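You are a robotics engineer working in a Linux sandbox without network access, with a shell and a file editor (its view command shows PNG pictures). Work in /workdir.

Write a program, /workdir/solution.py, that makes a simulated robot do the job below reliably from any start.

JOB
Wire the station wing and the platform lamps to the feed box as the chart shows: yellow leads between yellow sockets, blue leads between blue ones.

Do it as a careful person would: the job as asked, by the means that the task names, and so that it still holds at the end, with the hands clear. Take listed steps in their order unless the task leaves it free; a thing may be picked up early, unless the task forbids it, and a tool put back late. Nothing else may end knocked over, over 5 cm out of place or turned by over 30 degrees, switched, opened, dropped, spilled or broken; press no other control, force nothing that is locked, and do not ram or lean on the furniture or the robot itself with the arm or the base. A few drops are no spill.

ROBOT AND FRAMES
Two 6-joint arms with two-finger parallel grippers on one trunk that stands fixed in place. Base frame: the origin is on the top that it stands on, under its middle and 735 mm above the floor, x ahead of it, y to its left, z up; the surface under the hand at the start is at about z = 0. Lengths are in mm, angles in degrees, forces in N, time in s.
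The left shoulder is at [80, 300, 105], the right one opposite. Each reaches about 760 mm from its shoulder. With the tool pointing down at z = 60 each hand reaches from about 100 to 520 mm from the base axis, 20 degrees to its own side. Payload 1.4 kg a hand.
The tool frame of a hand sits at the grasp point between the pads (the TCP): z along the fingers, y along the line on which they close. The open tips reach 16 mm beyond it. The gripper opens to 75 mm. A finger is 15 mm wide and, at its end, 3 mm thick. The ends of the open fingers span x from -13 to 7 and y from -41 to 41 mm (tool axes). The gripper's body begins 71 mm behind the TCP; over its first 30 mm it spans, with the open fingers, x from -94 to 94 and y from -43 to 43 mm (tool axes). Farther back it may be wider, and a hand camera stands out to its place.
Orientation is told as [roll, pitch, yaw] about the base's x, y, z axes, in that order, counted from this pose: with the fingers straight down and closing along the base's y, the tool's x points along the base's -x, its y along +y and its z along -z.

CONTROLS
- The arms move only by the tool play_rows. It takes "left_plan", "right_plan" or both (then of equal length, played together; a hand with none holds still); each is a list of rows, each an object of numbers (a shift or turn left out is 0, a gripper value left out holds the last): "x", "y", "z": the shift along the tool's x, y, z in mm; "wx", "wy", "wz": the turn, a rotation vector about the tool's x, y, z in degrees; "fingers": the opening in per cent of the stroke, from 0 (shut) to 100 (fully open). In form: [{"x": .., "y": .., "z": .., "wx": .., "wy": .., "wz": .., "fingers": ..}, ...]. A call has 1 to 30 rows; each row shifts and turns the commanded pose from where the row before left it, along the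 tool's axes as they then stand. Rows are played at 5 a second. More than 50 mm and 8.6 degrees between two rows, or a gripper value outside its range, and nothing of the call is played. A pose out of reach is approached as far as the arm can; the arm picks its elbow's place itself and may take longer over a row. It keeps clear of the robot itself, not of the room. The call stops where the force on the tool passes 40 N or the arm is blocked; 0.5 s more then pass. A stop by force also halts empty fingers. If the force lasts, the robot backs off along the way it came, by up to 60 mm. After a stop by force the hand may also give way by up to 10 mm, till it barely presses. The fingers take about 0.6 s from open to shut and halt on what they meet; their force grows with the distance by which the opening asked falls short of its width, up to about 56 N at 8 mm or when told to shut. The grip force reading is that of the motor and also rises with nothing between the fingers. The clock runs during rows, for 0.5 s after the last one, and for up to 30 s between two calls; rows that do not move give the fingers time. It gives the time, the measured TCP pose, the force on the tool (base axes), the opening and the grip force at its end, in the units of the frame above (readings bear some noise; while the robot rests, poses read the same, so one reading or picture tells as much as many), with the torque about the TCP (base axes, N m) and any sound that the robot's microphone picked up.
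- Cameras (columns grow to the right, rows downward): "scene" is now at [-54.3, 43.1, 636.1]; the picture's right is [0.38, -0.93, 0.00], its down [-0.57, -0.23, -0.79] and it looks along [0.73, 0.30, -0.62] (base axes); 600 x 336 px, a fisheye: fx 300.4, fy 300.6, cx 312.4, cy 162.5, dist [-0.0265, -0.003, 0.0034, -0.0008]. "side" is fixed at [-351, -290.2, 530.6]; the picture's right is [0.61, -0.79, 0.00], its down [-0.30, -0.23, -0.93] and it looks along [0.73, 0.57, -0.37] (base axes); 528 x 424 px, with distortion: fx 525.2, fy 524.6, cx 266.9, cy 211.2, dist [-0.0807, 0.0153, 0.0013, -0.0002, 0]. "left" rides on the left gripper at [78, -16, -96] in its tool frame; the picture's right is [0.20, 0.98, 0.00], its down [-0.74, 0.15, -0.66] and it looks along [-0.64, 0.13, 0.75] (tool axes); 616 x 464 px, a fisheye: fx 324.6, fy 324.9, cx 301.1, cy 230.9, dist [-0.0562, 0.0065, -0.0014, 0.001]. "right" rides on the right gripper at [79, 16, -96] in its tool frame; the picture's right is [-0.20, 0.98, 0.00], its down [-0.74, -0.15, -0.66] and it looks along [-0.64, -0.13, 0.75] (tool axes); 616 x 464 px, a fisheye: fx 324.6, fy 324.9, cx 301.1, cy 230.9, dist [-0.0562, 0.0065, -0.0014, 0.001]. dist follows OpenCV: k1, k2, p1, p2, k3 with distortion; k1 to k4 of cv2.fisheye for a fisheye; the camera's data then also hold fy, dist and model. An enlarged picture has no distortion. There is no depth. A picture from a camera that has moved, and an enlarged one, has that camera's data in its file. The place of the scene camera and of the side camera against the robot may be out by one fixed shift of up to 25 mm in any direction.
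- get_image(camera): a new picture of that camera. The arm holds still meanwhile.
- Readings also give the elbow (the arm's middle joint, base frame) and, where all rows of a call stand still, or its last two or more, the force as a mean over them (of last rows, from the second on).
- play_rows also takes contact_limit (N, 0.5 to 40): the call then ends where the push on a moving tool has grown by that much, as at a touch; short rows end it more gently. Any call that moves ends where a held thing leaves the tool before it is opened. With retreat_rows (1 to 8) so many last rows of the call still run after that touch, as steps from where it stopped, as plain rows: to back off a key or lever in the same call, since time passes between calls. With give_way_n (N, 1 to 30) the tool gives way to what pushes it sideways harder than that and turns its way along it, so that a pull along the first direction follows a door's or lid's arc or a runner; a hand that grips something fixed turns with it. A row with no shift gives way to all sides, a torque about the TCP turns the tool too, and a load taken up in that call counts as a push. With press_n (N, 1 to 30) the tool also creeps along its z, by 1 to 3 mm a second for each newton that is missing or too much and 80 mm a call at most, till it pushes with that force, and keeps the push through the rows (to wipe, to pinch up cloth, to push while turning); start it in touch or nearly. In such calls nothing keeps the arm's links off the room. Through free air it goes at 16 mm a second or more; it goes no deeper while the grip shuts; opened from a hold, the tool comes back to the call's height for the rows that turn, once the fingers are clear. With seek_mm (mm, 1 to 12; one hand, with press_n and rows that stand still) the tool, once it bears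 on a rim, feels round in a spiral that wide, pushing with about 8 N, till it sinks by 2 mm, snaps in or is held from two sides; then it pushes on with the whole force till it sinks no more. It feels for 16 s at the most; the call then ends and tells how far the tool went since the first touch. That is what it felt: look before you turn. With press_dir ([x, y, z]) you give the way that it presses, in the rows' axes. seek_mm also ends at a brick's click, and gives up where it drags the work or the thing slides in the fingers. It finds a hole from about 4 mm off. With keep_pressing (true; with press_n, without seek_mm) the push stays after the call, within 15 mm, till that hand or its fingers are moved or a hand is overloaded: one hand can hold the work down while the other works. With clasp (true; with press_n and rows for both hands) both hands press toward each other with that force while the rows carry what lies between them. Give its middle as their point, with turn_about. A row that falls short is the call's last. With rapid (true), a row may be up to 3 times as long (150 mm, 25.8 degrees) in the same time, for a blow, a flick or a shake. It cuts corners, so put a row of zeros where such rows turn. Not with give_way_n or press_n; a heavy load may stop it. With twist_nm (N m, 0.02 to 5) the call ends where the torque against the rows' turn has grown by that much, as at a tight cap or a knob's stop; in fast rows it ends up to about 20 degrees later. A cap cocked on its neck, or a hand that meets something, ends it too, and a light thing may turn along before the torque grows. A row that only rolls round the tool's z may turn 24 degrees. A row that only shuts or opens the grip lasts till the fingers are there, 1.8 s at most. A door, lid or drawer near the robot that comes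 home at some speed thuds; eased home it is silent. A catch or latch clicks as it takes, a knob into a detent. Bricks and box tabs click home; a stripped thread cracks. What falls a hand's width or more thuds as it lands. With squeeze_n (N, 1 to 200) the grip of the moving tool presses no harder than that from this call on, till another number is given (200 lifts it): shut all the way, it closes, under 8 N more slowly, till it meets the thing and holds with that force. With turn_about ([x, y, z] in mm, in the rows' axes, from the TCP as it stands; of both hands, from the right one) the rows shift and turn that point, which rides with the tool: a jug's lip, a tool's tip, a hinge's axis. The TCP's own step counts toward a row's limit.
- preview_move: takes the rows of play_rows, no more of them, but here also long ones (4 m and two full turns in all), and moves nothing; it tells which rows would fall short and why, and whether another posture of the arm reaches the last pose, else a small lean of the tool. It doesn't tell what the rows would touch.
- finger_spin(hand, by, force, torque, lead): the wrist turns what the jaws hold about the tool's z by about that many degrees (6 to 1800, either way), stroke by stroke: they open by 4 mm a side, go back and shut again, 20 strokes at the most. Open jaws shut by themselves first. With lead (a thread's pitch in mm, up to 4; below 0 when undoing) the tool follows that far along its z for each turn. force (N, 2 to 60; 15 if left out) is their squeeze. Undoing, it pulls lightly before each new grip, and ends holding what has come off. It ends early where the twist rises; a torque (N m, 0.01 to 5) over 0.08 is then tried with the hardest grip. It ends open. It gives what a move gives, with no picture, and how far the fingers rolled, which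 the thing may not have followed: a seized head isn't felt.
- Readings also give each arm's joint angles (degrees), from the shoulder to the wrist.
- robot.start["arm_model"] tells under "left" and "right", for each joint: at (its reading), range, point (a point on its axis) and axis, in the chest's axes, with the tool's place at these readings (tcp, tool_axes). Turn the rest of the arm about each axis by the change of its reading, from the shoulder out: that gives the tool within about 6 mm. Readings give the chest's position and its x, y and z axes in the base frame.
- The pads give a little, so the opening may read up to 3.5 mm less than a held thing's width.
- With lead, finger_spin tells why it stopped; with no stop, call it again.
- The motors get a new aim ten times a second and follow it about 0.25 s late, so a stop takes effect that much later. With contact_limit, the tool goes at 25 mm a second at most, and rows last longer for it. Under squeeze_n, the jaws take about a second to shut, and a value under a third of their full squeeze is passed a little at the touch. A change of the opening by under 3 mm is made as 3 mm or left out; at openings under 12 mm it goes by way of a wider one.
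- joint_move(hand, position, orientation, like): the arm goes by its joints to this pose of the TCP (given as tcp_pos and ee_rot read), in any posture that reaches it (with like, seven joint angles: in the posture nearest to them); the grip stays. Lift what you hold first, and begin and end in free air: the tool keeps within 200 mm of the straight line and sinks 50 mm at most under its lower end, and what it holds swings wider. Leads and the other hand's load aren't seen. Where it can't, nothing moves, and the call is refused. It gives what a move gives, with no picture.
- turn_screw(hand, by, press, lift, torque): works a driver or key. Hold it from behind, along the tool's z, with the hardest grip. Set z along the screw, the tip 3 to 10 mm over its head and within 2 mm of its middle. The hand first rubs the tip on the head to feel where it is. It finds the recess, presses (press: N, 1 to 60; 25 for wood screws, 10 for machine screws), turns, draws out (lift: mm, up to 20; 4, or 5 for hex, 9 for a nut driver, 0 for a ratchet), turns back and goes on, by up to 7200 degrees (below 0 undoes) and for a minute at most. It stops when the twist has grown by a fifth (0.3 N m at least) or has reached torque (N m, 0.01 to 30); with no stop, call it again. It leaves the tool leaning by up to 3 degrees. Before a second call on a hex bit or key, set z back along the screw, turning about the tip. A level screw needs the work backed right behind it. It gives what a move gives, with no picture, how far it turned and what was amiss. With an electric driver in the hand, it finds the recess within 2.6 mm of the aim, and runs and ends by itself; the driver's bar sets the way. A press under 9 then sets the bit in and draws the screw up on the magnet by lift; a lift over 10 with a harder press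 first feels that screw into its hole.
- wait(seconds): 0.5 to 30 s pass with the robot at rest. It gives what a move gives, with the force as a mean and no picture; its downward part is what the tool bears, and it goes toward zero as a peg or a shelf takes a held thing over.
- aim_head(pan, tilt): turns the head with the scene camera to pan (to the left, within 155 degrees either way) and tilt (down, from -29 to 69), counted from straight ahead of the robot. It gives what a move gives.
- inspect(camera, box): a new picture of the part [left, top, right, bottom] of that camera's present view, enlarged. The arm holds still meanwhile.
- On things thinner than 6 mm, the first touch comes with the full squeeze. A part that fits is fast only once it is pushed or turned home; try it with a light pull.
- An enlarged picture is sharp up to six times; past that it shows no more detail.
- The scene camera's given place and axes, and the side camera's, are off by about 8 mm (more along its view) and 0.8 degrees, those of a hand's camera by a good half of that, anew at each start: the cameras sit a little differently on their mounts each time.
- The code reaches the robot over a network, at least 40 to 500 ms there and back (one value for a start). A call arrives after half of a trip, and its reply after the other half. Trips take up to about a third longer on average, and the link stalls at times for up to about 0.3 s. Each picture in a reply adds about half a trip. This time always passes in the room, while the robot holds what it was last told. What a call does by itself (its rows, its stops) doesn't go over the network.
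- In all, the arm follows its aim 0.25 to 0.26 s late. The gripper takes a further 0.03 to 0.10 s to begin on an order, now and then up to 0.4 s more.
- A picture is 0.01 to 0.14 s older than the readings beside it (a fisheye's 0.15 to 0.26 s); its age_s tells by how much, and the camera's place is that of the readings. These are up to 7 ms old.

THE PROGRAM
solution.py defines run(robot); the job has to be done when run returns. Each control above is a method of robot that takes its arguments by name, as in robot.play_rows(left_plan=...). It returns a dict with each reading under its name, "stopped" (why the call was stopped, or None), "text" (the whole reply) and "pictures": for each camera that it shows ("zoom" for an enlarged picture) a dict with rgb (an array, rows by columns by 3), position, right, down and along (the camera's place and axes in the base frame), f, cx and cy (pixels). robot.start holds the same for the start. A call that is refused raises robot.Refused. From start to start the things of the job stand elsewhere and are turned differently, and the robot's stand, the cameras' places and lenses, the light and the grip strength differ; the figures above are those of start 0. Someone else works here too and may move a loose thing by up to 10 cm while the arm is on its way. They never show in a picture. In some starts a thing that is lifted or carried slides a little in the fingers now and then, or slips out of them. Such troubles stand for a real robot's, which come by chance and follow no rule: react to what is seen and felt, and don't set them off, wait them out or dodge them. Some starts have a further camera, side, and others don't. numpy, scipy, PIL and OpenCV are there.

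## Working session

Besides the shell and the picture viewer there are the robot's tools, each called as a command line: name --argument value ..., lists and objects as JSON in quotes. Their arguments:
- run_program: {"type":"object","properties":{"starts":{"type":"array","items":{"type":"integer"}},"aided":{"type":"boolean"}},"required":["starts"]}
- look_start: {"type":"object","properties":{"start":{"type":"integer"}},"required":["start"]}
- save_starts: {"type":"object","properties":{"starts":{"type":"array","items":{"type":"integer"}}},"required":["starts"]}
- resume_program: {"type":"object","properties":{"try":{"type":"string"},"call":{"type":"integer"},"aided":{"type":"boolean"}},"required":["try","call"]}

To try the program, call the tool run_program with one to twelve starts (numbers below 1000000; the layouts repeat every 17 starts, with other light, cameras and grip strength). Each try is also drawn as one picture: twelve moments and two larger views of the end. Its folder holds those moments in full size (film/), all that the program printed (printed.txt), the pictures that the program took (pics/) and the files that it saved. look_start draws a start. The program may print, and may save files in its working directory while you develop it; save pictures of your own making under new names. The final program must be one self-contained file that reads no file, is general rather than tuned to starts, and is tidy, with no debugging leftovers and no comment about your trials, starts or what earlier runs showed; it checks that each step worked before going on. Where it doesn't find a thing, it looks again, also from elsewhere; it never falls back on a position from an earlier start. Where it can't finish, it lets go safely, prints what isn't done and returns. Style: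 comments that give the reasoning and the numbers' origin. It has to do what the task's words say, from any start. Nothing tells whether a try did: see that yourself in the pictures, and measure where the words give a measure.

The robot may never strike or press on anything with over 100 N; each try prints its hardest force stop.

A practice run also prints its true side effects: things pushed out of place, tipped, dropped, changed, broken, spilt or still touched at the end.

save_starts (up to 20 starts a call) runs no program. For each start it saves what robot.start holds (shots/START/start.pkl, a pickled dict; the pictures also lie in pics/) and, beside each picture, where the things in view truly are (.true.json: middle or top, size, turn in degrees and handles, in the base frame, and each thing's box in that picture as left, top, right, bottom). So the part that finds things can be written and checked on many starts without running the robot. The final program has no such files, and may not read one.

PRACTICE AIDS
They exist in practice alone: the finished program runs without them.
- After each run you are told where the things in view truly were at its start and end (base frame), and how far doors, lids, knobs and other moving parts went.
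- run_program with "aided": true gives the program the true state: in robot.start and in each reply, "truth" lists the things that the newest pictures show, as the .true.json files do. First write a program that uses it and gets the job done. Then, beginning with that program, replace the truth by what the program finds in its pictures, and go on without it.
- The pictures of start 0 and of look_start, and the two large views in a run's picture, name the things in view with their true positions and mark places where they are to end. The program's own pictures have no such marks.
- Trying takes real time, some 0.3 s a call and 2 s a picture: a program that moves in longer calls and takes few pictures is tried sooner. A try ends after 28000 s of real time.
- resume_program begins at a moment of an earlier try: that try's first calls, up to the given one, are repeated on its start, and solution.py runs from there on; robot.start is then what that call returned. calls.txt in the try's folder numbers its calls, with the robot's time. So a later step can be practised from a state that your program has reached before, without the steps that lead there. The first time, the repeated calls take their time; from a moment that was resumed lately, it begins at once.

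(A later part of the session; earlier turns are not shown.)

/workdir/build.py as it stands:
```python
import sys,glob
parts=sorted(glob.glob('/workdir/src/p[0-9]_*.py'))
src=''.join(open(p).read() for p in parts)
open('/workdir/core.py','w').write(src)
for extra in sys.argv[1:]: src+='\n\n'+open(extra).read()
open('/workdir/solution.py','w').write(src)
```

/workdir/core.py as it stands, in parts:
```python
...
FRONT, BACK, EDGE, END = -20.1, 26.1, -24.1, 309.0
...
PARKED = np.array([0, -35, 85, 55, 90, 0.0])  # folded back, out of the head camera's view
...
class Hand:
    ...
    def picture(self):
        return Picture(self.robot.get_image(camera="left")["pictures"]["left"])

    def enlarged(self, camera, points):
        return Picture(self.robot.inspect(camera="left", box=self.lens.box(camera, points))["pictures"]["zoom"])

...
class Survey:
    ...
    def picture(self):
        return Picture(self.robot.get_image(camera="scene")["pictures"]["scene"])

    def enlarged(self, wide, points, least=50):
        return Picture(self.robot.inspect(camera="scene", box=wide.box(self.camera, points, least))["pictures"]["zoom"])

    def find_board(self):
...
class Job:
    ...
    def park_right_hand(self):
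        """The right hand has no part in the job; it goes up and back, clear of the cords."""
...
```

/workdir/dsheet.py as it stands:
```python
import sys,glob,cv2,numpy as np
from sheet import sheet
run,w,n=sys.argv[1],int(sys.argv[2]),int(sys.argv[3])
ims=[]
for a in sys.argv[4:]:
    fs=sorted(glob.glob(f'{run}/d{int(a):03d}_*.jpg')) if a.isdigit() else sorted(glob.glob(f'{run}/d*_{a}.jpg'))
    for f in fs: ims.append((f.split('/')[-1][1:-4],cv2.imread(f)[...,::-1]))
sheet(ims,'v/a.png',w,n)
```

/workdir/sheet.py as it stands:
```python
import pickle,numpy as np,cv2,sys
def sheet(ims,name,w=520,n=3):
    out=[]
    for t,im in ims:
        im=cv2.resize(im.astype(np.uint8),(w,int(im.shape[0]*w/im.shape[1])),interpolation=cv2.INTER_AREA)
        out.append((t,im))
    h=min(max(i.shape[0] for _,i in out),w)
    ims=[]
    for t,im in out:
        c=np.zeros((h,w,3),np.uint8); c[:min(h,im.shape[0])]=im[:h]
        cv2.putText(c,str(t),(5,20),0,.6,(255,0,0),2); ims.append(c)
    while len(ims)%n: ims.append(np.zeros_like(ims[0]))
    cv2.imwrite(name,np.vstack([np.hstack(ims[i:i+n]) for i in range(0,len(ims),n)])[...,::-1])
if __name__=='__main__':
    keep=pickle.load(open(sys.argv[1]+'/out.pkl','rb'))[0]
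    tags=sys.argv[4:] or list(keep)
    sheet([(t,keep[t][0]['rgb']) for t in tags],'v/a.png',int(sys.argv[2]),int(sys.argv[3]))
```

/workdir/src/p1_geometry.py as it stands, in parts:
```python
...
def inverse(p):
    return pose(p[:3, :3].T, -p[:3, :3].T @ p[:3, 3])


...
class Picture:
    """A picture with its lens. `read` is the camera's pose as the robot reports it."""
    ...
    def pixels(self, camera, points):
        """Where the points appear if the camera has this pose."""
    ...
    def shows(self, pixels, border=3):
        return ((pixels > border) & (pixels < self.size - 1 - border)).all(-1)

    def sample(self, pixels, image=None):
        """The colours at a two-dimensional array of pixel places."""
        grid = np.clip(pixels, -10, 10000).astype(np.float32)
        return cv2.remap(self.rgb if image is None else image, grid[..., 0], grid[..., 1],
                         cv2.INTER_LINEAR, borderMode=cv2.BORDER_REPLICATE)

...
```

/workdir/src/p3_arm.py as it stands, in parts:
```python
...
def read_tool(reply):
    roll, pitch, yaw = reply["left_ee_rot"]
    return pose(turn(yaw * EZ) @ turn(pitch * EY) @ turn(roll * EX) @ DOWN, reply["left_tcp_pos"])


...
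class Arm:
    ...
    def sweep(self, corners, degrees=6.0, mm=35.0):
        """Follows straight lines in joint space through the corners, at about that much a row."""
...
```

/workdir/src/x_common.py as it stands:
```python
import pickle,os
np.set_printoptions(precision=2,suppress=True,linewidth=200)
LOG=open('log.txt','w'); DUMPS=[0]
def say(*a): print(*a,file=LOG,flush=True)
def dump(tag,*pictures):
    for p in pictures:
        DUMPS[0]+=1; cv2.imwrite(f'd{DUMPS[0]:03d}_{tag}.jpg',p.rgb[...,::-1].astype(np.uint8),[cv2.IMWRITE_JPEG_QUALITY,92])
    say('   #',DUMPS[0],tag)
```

View /workdir/v/a.png

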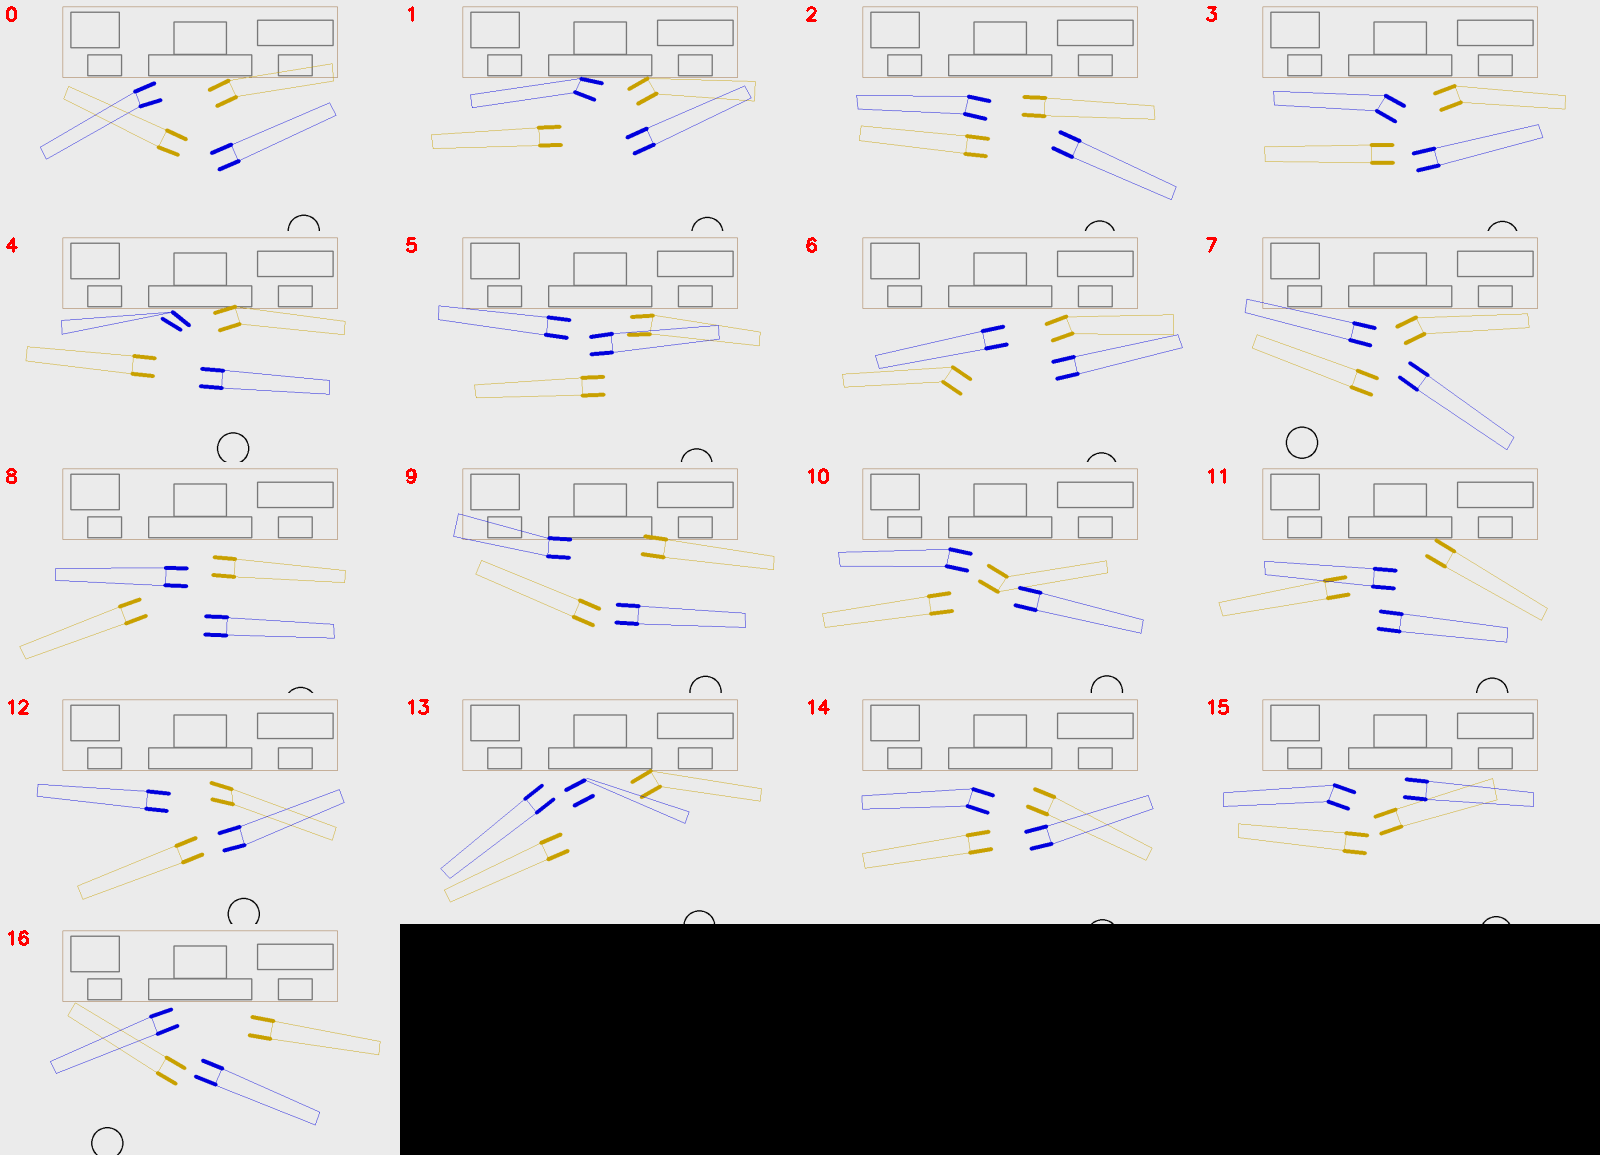

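View /workdir/v/b.png

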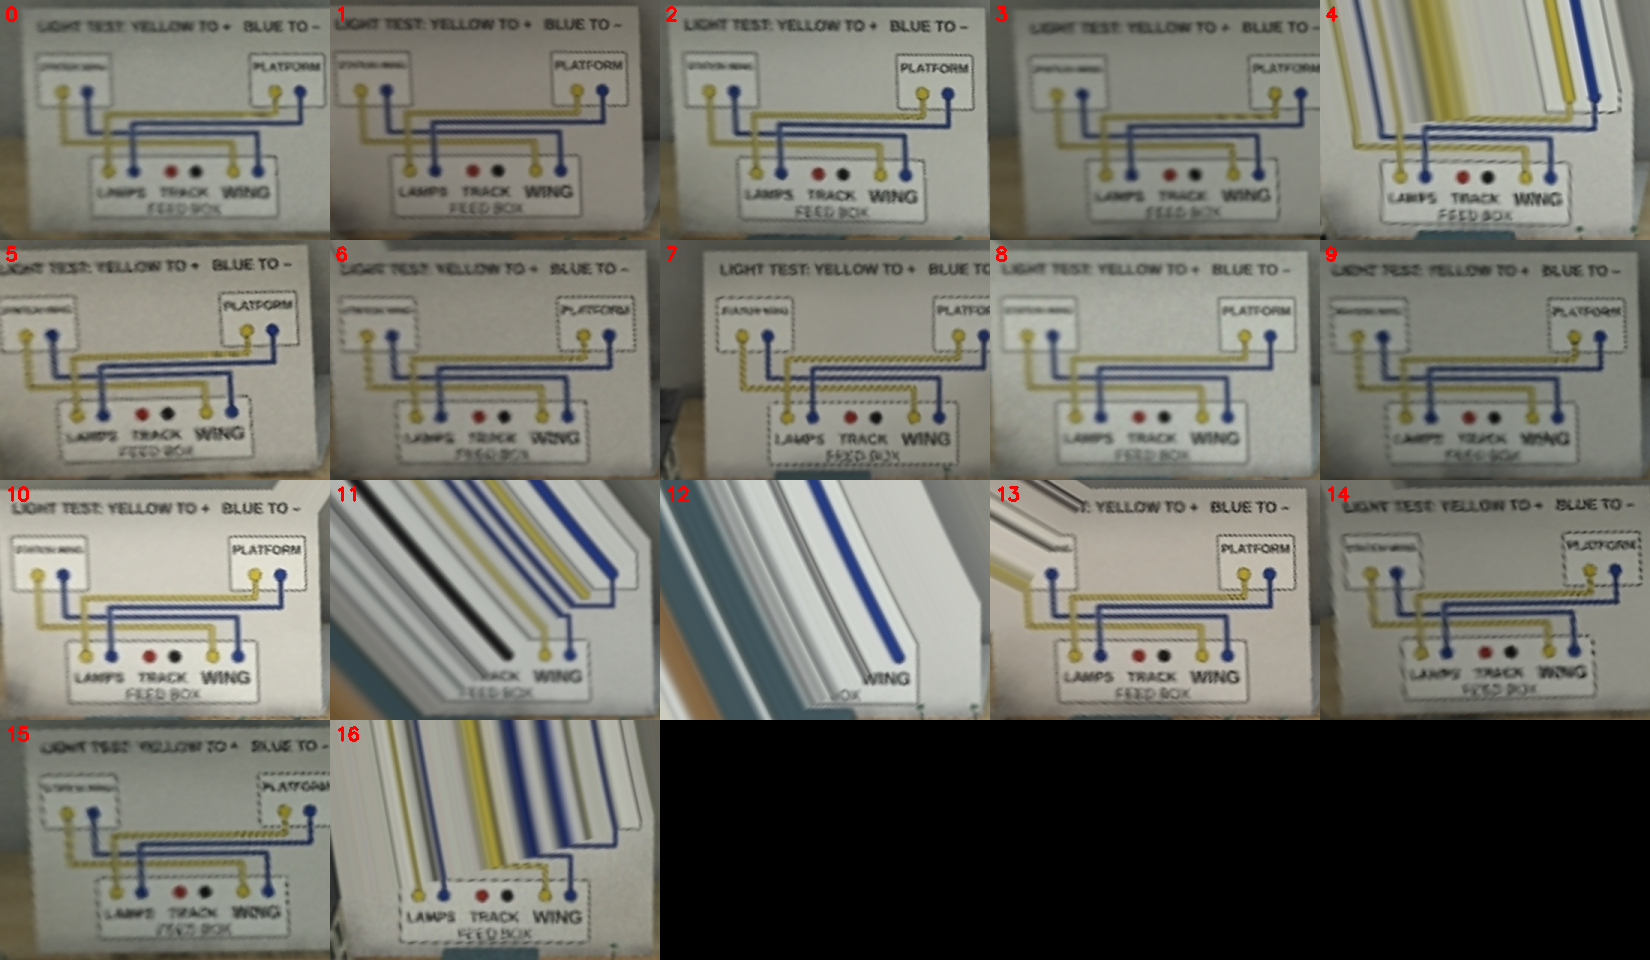

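```bash
cd /workdir
cat > src/x7.py <<'E'
def run(robot):
    job=Job(robot); job.park_right_hand(); q=job.arm.q
    job.arm.sweep([np.r_[q[0], PARKED[1:]], PARKED])
    s=job.survey; ok=s.find_board(); wide=s.picture()
    tiles=[s.enlarged(wide,[(x-75,y-100,0),(x+75,y+100,0),(x+75,y-100,0),(x-75,y+100,0)]) for x in (-50,-200) for y in (-300,-100,100,300)]
    for p in [wide]+tiles: p.rgb=p.rgb.astype(np.uint8)
    pickle.dump(dict(board=s.board,camera=s.camera,wide=wide.__dict__,tiles=[t.__dict__ for t in tiles]),open('out.pkl','wb'))
E
python3 build.py src/x_common.py src/x7.py
```

```text
(no output)
```

run_program --starts '[1,4,5,9,13,15]'

```text
start 1: the program ran to its end; ended at 14 s after 17 calls; force stops 0; side effects: none; picture: runs/014_start1/film.png
truly, at the start (base frame, mm): yellow lead middle [569.0, 508.0, 2.0]; yellow plug middle [450.0, 409.0, 6.0], turned 137.0 degrees; yellow plug middle [480.0, 382.0, 6.0], turned 137.0 degrees; yellow lead middle [291.0, 66.0, 3.0]; yellow plug middle [369.0, 181.0, 6.0], turned 164.0 degrees; yellow plug middle [407.0, 171.0, 6.0], turned 164.0 degrees; blue lead middle [578.0, 371.0, 2.0]; blue plug middle [473.0, 276.0, 6.0], turned 114.0 degrees; blue plug middle [486.0, 241.0, 6.0], turned 122.0 degrees; blue lead middle [258.0, 116.0, 2.0]; blue plug middle [294.0, 266.0, 6.0], turned 159.0 degrees; blue plug middle [331.0, 252.0, 6.0], turned 159.0 degrees; scatter jar middle [543.0, -168.0, 396.0], turned -147.0 degrees; wiring chart middle [665.0, 34.0, 133.0], turned -135.0 degrees; model goods van middle [556.0, -153.0, 527.0], turned 43.0 degrees; scatter jar middle [618.0, -93.0, 396.0], turned -138.0 degrees
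truly, at the end (base frame, mm): yellow lead middle [569.0, 508.0, 2.0]; yellow plug middle [450.0, 409.0, 6.0], turned 137.0 degrees; yellow plug middle [480.0, 382.0, 6.0], turned 137.0 degrees; yellow lead middle [291.0, 66.0, 3.0]; yellow plug middle [369.0, 181.0, 6.0], turned 164.0 degrees; yellow plug middle [407.0, 171.0, 6.0], turned 164.0 degrees; blue lead middle [578.0, 371.0, 2.0]; blue plug middle [473.0, 276.0, 6.0], turned 114.0 degrees; blue plug middle [486.0, 241.0, 6.0], turned 122.0 degrees; blue lead middle [258.0, 116.0, 2.0]; blue plug middle [294.0, 266.0, 6.0], turned 159.0 degrees; blue plug middle [331.0, 252.0, 6.0], turned 159.0 degrees; scatter jar middle [543.0, -168.0, 396.0], turned -147.0 degrees; model goods van middle [556.0, -153.0, 527.0], turned 43.0 degrees; scatter jar middle [618.0, -93.0, 396.0], turned -138.0 degrees

start 4: the program ran to its end; ended at 15 s after 18 calls; force stops 0; side effects: none; picture: runs/014_start4/film.png
truly, at the start (base frame, mm): yellow lead middle [261.0, 655.0, 2.0]; yellow plug middle [225.0, 504.0, 6.0], turned 174.0 degrees; yellow plug middle [265.0, 500.0, 6.0], turned 174.0 degrees; yellow lead middle [347.0, 164.0, 2.0]; yellow plug middle [333.0, 308.0, 6.0], turned -163.0 degrees; yellow plug middle [372.0, 319.0, 6.0], turned -163.0 degrees; blue lead middle [350.0, 573.0, 2.0]; blue plug middle [339.0, 439.0, 6.0], turned 149.0 degrees; blue plug middle [352.0, 418.0, 6.0], turned 142.0 degrees; blue lead middle [205.0, 195.0, 2.0]; blue plug middle [198.0, 349.0, 6.0], turned 175.0 degrees; blue plug middle [237.0, 346.0, 6.0], turned 175.0 degrees
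truly, at the end (base frame, mm): yellow lead middle [261.0, 655.0, 2.0]; yellow plug middle [225.0, 504.0, 6.0], turned 174.0 degrees; yellow plug middle [265.0, 500.0, 6.0], turned 174.0 degrees; yellow lead middle [347.0, 164.0, 2.0]; yellow plug middle [333.0, 308.0, 6.0], turned -163.0 degrees; yellow plug middle [372.0, 319.0, 6.0], turned -163.0 degrees; blue lead middle [350.0, 573.0, 2.0]; blue plug middle [339.0, 439.0, 6.0], turned 149.0 degrees; blue plug middle [352.0, 418.0, 6.0], turned 142.0 degrees; blue lead middle [205.0, 195.0, 2.0]; blue plug middle [198.0, 349.0, 6.0], turned 175.0 degrees; blue plug middle [237.0, 346.0, 6.0], turned 175.0 degrees; scatter jar middle [703.0, 271.0, 396.0], turned -93.0 degrees; scatter jar middle [703.0, 377.0, 396.0], turned -84.0 degrees; model goods van middle [702.0, 323.0, 527.0], turned 90.0 degrees; scatter jar middle [703.0, 165.0, 396.0], turned -102.0 degrees

start 5: the program ran to its end; ended at 16 s after 17 calls; force stops 0; side effects: none; picture: runs/014_start5/film.png
truly, at the start (base frame, mm): yellow lead middle [453.0, 457.0, 2.0]; yellow plug middle [335.0, 357.0, 6.0], turned 138.0 degrees; yellow plug middle [364.0, 330.0, 6.0], turned 138.0 degrees; yellow lead middle [255.0, 71.0, 2.0]; yellow plug middle [359.0, 187.0, 6.0], turned 137.0 degrees; yellow plug middle [383.0, 153.0, 6.0], turned 139.0 degrees; blue lead middle [620.0, 402.0, 2.0]; blue plug middle [487.0, 323.0, 6.0], turned 128.0 degrees; blue plug middle [511.0, 291.0, 6.0], turned 128.0 degrees; blue lead middle [307.0, 143.0, 3.0]; blue plug middle [388.0, 277.0, 6.0], turned 140.0 degrees; blue plug middle [417.0, 249.0, 6.0], turned 143.0 degrees; scatter jar middle [543.0, -168.0, 396.0],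 turned -147.0 degrees; wiring chart middle [660.0, 38.0, 133.0], turned -133.0 degrees; model goods van middle [556.0, -153.0, 527.0], turned 43.0 degrees; scatter jar middle [618.0, -93.0, 396.0], turned -138.0 degrees
truly, at the end (base frame, mm): yellow lead middle [453.0, 457.0, 2.0]; yellow plug middle [335.0, 357.0, 6.0], turned 138.0 degrees; yellow plug middle [364.0, 330.0, 6.0], turned 138.0 degrees; yellow lead middle [255.0, 71.0, 2.0]; yellow plug middle [359.0, 187.0, 6.0], turned 137.0 degrees; yellow plug middle [383.0, 153.0, 6.0], turned 139.0 degrees; blue lead middle [620.0, 402.0, 2.0]; blue plug middle [487.0, 323.0, 6.0], turned 128.0 degrees; blue plug middle [511.0, 291.0, 6.0], turned 128.0 degrees; blue lead middle [307.0, 143.0, 3.0]; blue plug middle [388.0, 277.0, 6.0], turned 140.0 degrees; blue plug middle [417.0, 249.0, 6.0], turned 143.0 degrees; scatter jar middle [543.0, -168.0, 396.0], turned -147.0 degrees; model goods van middle [556.0, -153.0, 527.0], turned 43.0 degrees; scatter jar middle [618.0, -93.0, 396.0], turned -138.0 degrees

start 9: the program ran to its end; ended at 14 s after 17 calls; force stops 0; side effects: none; picture: runs/014_start9/film.png
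truly, at the start (base frame, mm): yellow lead middle [517.0, 423.0, 2.0]; yellow plug middle [367.0, 383.0, 6.0], turned 112.0 degrees; yellow plug middle [383.0, 347.0, 6.0], turned 112.0 degrees; yellow lead middle [251.0, 59.0, 2.0]; yellow plug middle [361.0, 168.0, 6.0], turned 127.0 degrees; yellow plug middle [385.0, 136.0, 6.0], turned 127.0 degrees; blue lead middle [640.0, 383.0, 16.0]; blue plug middle [509.0, 322.0, 6.0], turned 131.0 degrees; blue plug middle [536.0, 291.0, 6.0], turned 131.0 degrees; blue lead middle [194.0, 199.0, 2.0]; blue plug middle [294.0, 317.0, 6.0], turned 132.0 degrees; blue plug middle [321.0, 287.0, 6.0], turned 132.0 degrees; scatter jar middle [543.0, -168.0, 396.0], turned -147.0 degrees; wiring chart middle [648.0, 31.0, 133.0], turned -135.0 degrees; model goods van middle [556.0, -153.0, 527.0], turned 43.0 degrees; scatter jar middle [618.0, -93.0, 396.0], turned -138.0 degrees
truly, at the end (base frame, mm): yellow lead middle [517.0, 423.0, 2.0]; yellow plug middle [367.0, 383.0, 6.0], turned 112.0 degrees; yellow plug middle [383.0, 347.0, 6.0], turned 112.0 degrees; yellow lead middle [251.0, 59.0, 2.0]; yellow plug middle [361.0, 168.0, 6.0], turned 127.0 degrees; yellow plug middle [385.0, 136.0, 6.0], turned 127.0 degrees; blue lead middle [640.0, 383.0, 16.0]; blue plug middle [509.0, 322.0, 6.0], turned 131.0 degrees; blue plug middle [536.0, 291.0, 6.0], turned 131.0 degrees; blue lead middle [194.0, 199.0, 2.0]; blue plug middle [294.0, 317.0, 6.0], turned 132.0 degrees; blue plug middle [321.0, 287.0, 6.0], turned 132.0 degrees; scatter jar middle [543.0, -168.0, 396.0], turned -147.0 degrees; model goods van middle [556.0, -153.0, 527.0], turned 43.0 degrees; scatter jar middle [618.0, -93.0, 396.0],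 turned -138.0 degrees

start 13: the program ran to its end; ended at 8 s after 17 calls; force stops 0; side effects: none; picture: runs/014_start13/film.png
truly, at the start (base frame, mm): yellow lead middle [475.0, 542.0, 2.0]; yellow plug middle [400.0, 407.0, 6.0], turned 158.0 degrees; yellow plug middle [437.0, 392.0, 6.0], turned 158.0 degrees; yellow lead middle [265.0, 55.0, 2.0]; yellow plug middle [350.0, 159.0, 6.0], turned 165.0 degrees; yellow plug middle [389.0, 149.0, 6.0], turned 165.0 degrees; blue lead middle [537.0, 498.0, 2.0]; blue plug middle [498.0, 348.0, 6.0], turned 173.0 degrees; blue plug middle [538.0, 344.0, 6.0], turned 173.0 degrees; blue lead middle [352.0, 187.0, 2.0]; blue plug middle [444.0, 279.0, 6.0], turned 162.0 degrees; blue plug middle [482.0, 267.0, 6.0], turned 162.0 degrees; scatter jar middle [543.0, -168.0, 396.0], turned -147.0 degrees; wiring chart middle [648.0, 31.0, 133.0], turned -135.0 degrees; model goods van middle [556.0, -153.0, 527.0], turned 43.0 degrees; scatter jar middle [618.0, -93.0, 396.0], turned -138.0 degrees
truly, at the end (base frame, mm): yellow lead middle [475.0, 542.0, 2.0]; yellow plug middle [400.0, 407.0, 6.0], turned 158.0 degrees; yellow plug middle [437.0, 392.0, 6.0], turned 158.0 degrees; yellow lead middle [265.0, 55.0, 2.0]; yellow plug middle [350.0, 159.0, 6.0], turned 165.0 degrees; yellow plug middle [389.0, 149.0, 6.0], turned 165.0 degrees; blue lead middle [537.0, 498.0, 2.0]; blue plug middle [498.0, 348.0, 6.0], turned 173.0 degrees; blue plug middle [538.0, 344.0, 6.0], turned 173.0 degrees; blue lead middle [352.0, 187.0, 2.0]; blue plug middle [444.0, 279.0, 6.0], turned 162.0 degrees; blue plug middle [482.0, 267.0, 6.0], turned 162.0 degrees; scatter jar middle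 [543.0, -168.0, 396.0], turned -147.0 degrees; model goods van middle [556.0, -153.0, 527.0], turned 43.0 degrees; scatter jar middle [618.0, -93.0, 396.0], turned -138.0 degrees

start 15: the program ran to its end; ended at 9 s after 17 calls; force stops 0; side effects: none; picture: runs/014_start15/film.png
truly, at the start (base frame, mm): yellow lead middle [547.0, 475.0, 2.0]; yellow plug middle [414.0, 396.0, 6.0], turned 129.0 degrees; yellow plug middle [439.0, 364.0, 6.0], turned 129.0 degrees; yellow lead middle [344.0, 161.0, 4.0]; yellow plug middle [390.0, 303.0, 6.0], turned 154.0 degrees; yellow plug middle [426.0, 285.0, 6.0], turned 154.0 degrees; blue lead middle [631.0, 432.0, 2.0]; blue plug middle [514.0, 347.0, 6.0], turned 115.0 degrees; blue plug middle [531.0, 311.0, 6.0], turned 115.0 degrees; blue lead middle [297.0, 101.0, 2.0]; blue plug middle [402.0, 214.0, 6.0], turned 129.0 degrees; blue plug middle [428.0, 183.0, 6.0], turned 129.0 degrees; scatter jar middle [543.0, -168.0, 396.0], turned -147.0 degrees; wiring chart middle [629.0, 0.0, 133.0], turned -134.0 degrees; model goods van middle [556.0, -153.0, 527.0], turned 43.0 degrees; scatter jar middle [618.0, -93.0, 396.0], turned -138.0 degrees
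truly, at the end (base frame, mm): yellow lead middle [547.0, 475.0, 2.0]; yellow plug middle [414.0, 396.0, 6.0], turned 129.0 degrees; yellow plug middle [439.0, 364.0, 6.0], turned 129.0 degrees; yellow lead middle [344.0, 161.0, 4.0]; yellow plug middle [390.0, 303.0, 6.0], turned 154.0 degrees; yellow plug middle [426.0, 285.0, 6.0], turned 154.0 degrees; blue lead middle [631.0, 432.0, 2.0]; blue plug middle [514.0, 347.0, 6.0], turned 115.0 degrees; blue plug middle [531.0, 311.0, 6.0], turned 115.0 degrees; blue lead middle [297.0, 101.0, 2.0]; blue plug middle [402.0, 214.0, 6.0], turned 129.0 degrees; blue plug middle [428.0, 183.0, 6.0], turned 129.0 degrees; scatter jar middle [543.0, -168.0, 396.0], turned -147.0 degrees; model goods van middle [556.0, -153.0, 527.0], turned 43.0 degrees; scatter jar middle [618.0, -93.0, 396.0], turned -138.0 degrees
```

```bash
ls -ld --time-style=full-iso /workdir/runs/014*
```

```text
drwxr-xr-x 4 agent agent 4096 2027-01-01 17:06:48.538218235 +0000 /workdir/runs/014_start1
drwxr-xr-x 4 agent agent 4096 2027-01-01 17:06:44.390218083 +0000 /workdir/runs/014_start13
drwxr-xr-x 4 agent agent 4096 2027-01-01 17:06:45.538218125 +0000 /workdir/runs/014_start15
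drwxr-xr-x 4 agent agent 4096 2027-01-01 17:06:57.246218553 +0000 /workdir/runs/014_start4
drwxr-xr-x 4 agent agent 4096 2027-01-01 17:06:59.530218637 +0000 /workdir/runs/014_start5
drwxr-xr-x 4 agent agent 4096 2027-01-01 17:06:48.222218224 +0000 /workdir/runs/014_start9
```

```bash
cd /workdir && cat > t17.py <<'E'
import pickle,sys; from core import *
from sheet import sheet
def load(d):
    p=Picture.__new__(Picture); p.__dict__.update(d); p.rgb=p.rgb.astype(np.float32); return p
if __name__=='__main__':
  ims=[]
  for s in (1,4,5,9,13,15):
    D=pickle.load(open(f'runs/014_start{s}/out.pkl','rb')); cam=D['camera']
    y,x=np.meshgrid(np.arange(400,-400,-1.),np.arange(60,-290,-1.)); pts=np.stack([x,y,np.full(x.shape,5.6)],-1)
    im=np.zeros(x.shape+(3,),np.float32)
    for d in [D['wide']]+D['tiles']:
        p=load(d); px=p.pixels(cam,pts); m=p.shows(px); im[m]=p.sample(px)[m]
    im[x==EDGE//1]=(255,0,0)
    ims.append((s,im))
  sheet(ims,'v/a.png',800,2)
E
python3 t17.py
```

```text
(no output)
```

View /workdir/v/a.png

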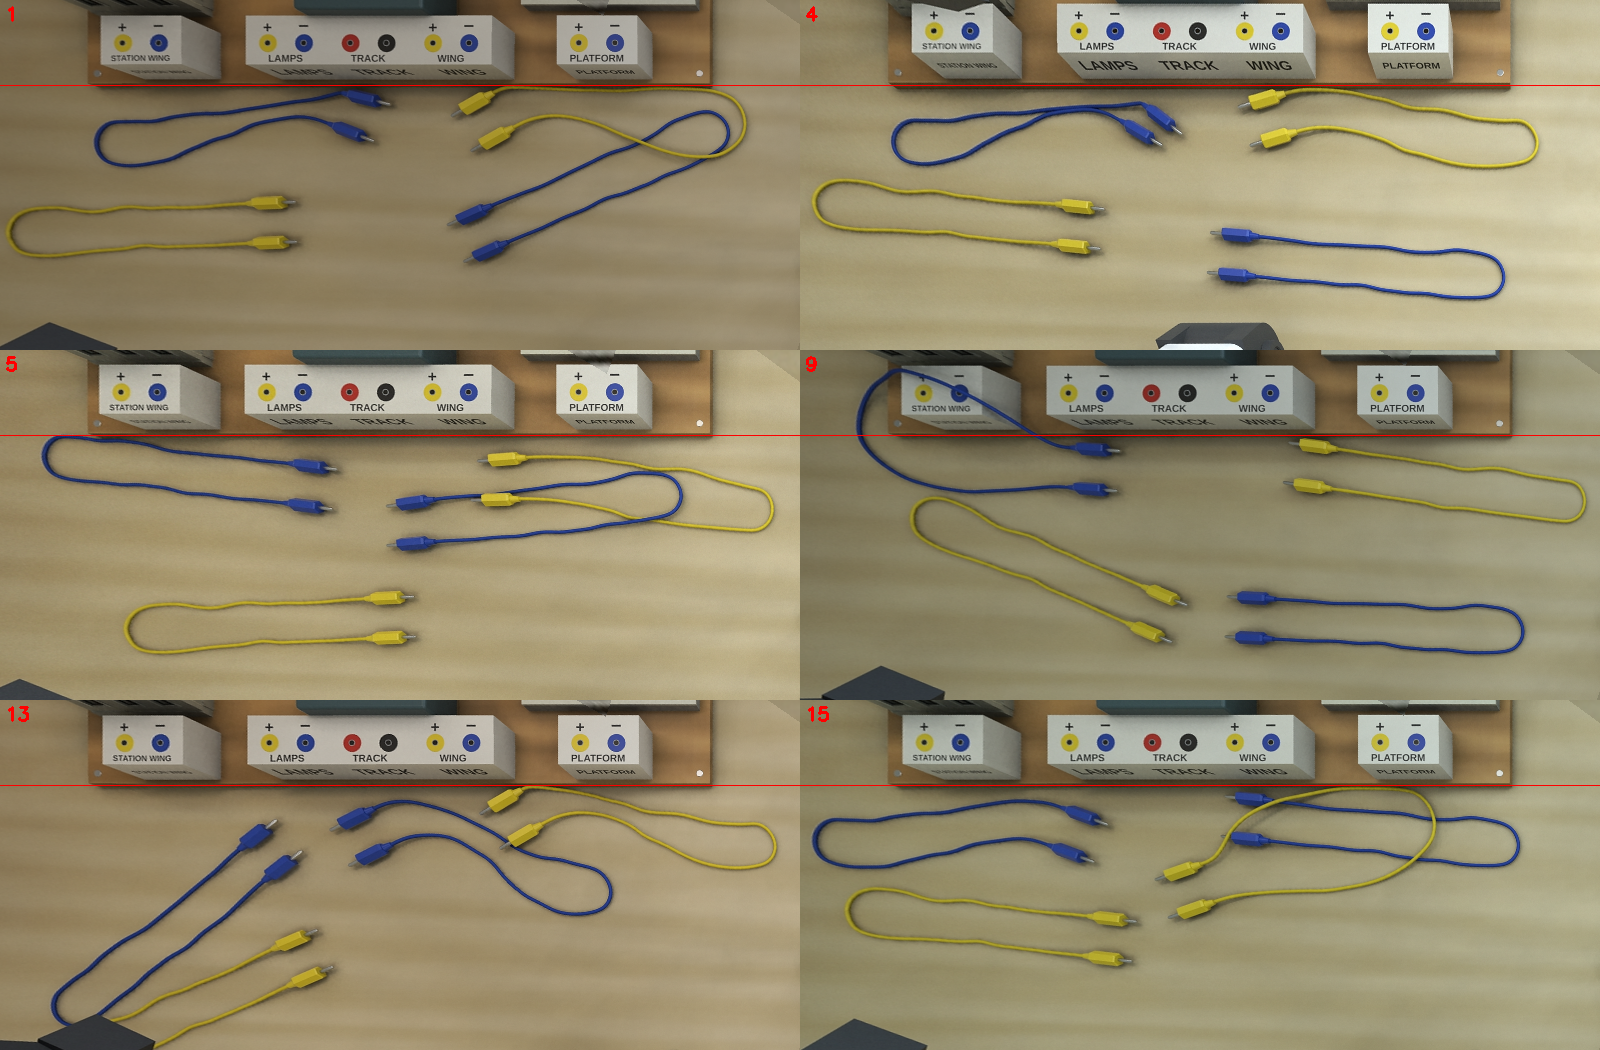

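```bash
cd /workdir && cat > t18.py <<'E'
import pickle; from core import *
from sheet import sheet
st=pickle.load(open('shots/7/start.pkl','rb')); p=Picture(st['pictures']['left']); m=inverse(read_tool(st))@p.read
ims=[]
for w,im in ((75,p.rgb),(26,cv2.imread('runs/013_start7/d289_unclear.jpg')[...,::-1].astype(np.float32))):
    im=cv2.resize((255*(im/255)**0.6).astype(np.uint8),None,fx=2,fy=2)
    for z in range(16,-70,-10):
        for s in (-1,1):
            for t in (0,5,10,15,20,25,30):
                q=p.pixels(m,(7,s*(w/2+t),z))*2; cv2.circle(im,tuple(int(v) for v in q),2,(255,0,0) if t%10==0 else (0,255,0),-1)
    ims.append(im[220:800])
cv2.imwrite('v/a.png',np.vstack(ims)[...,::-1])
E
python3 t18.py
```

```text
(no output)
```

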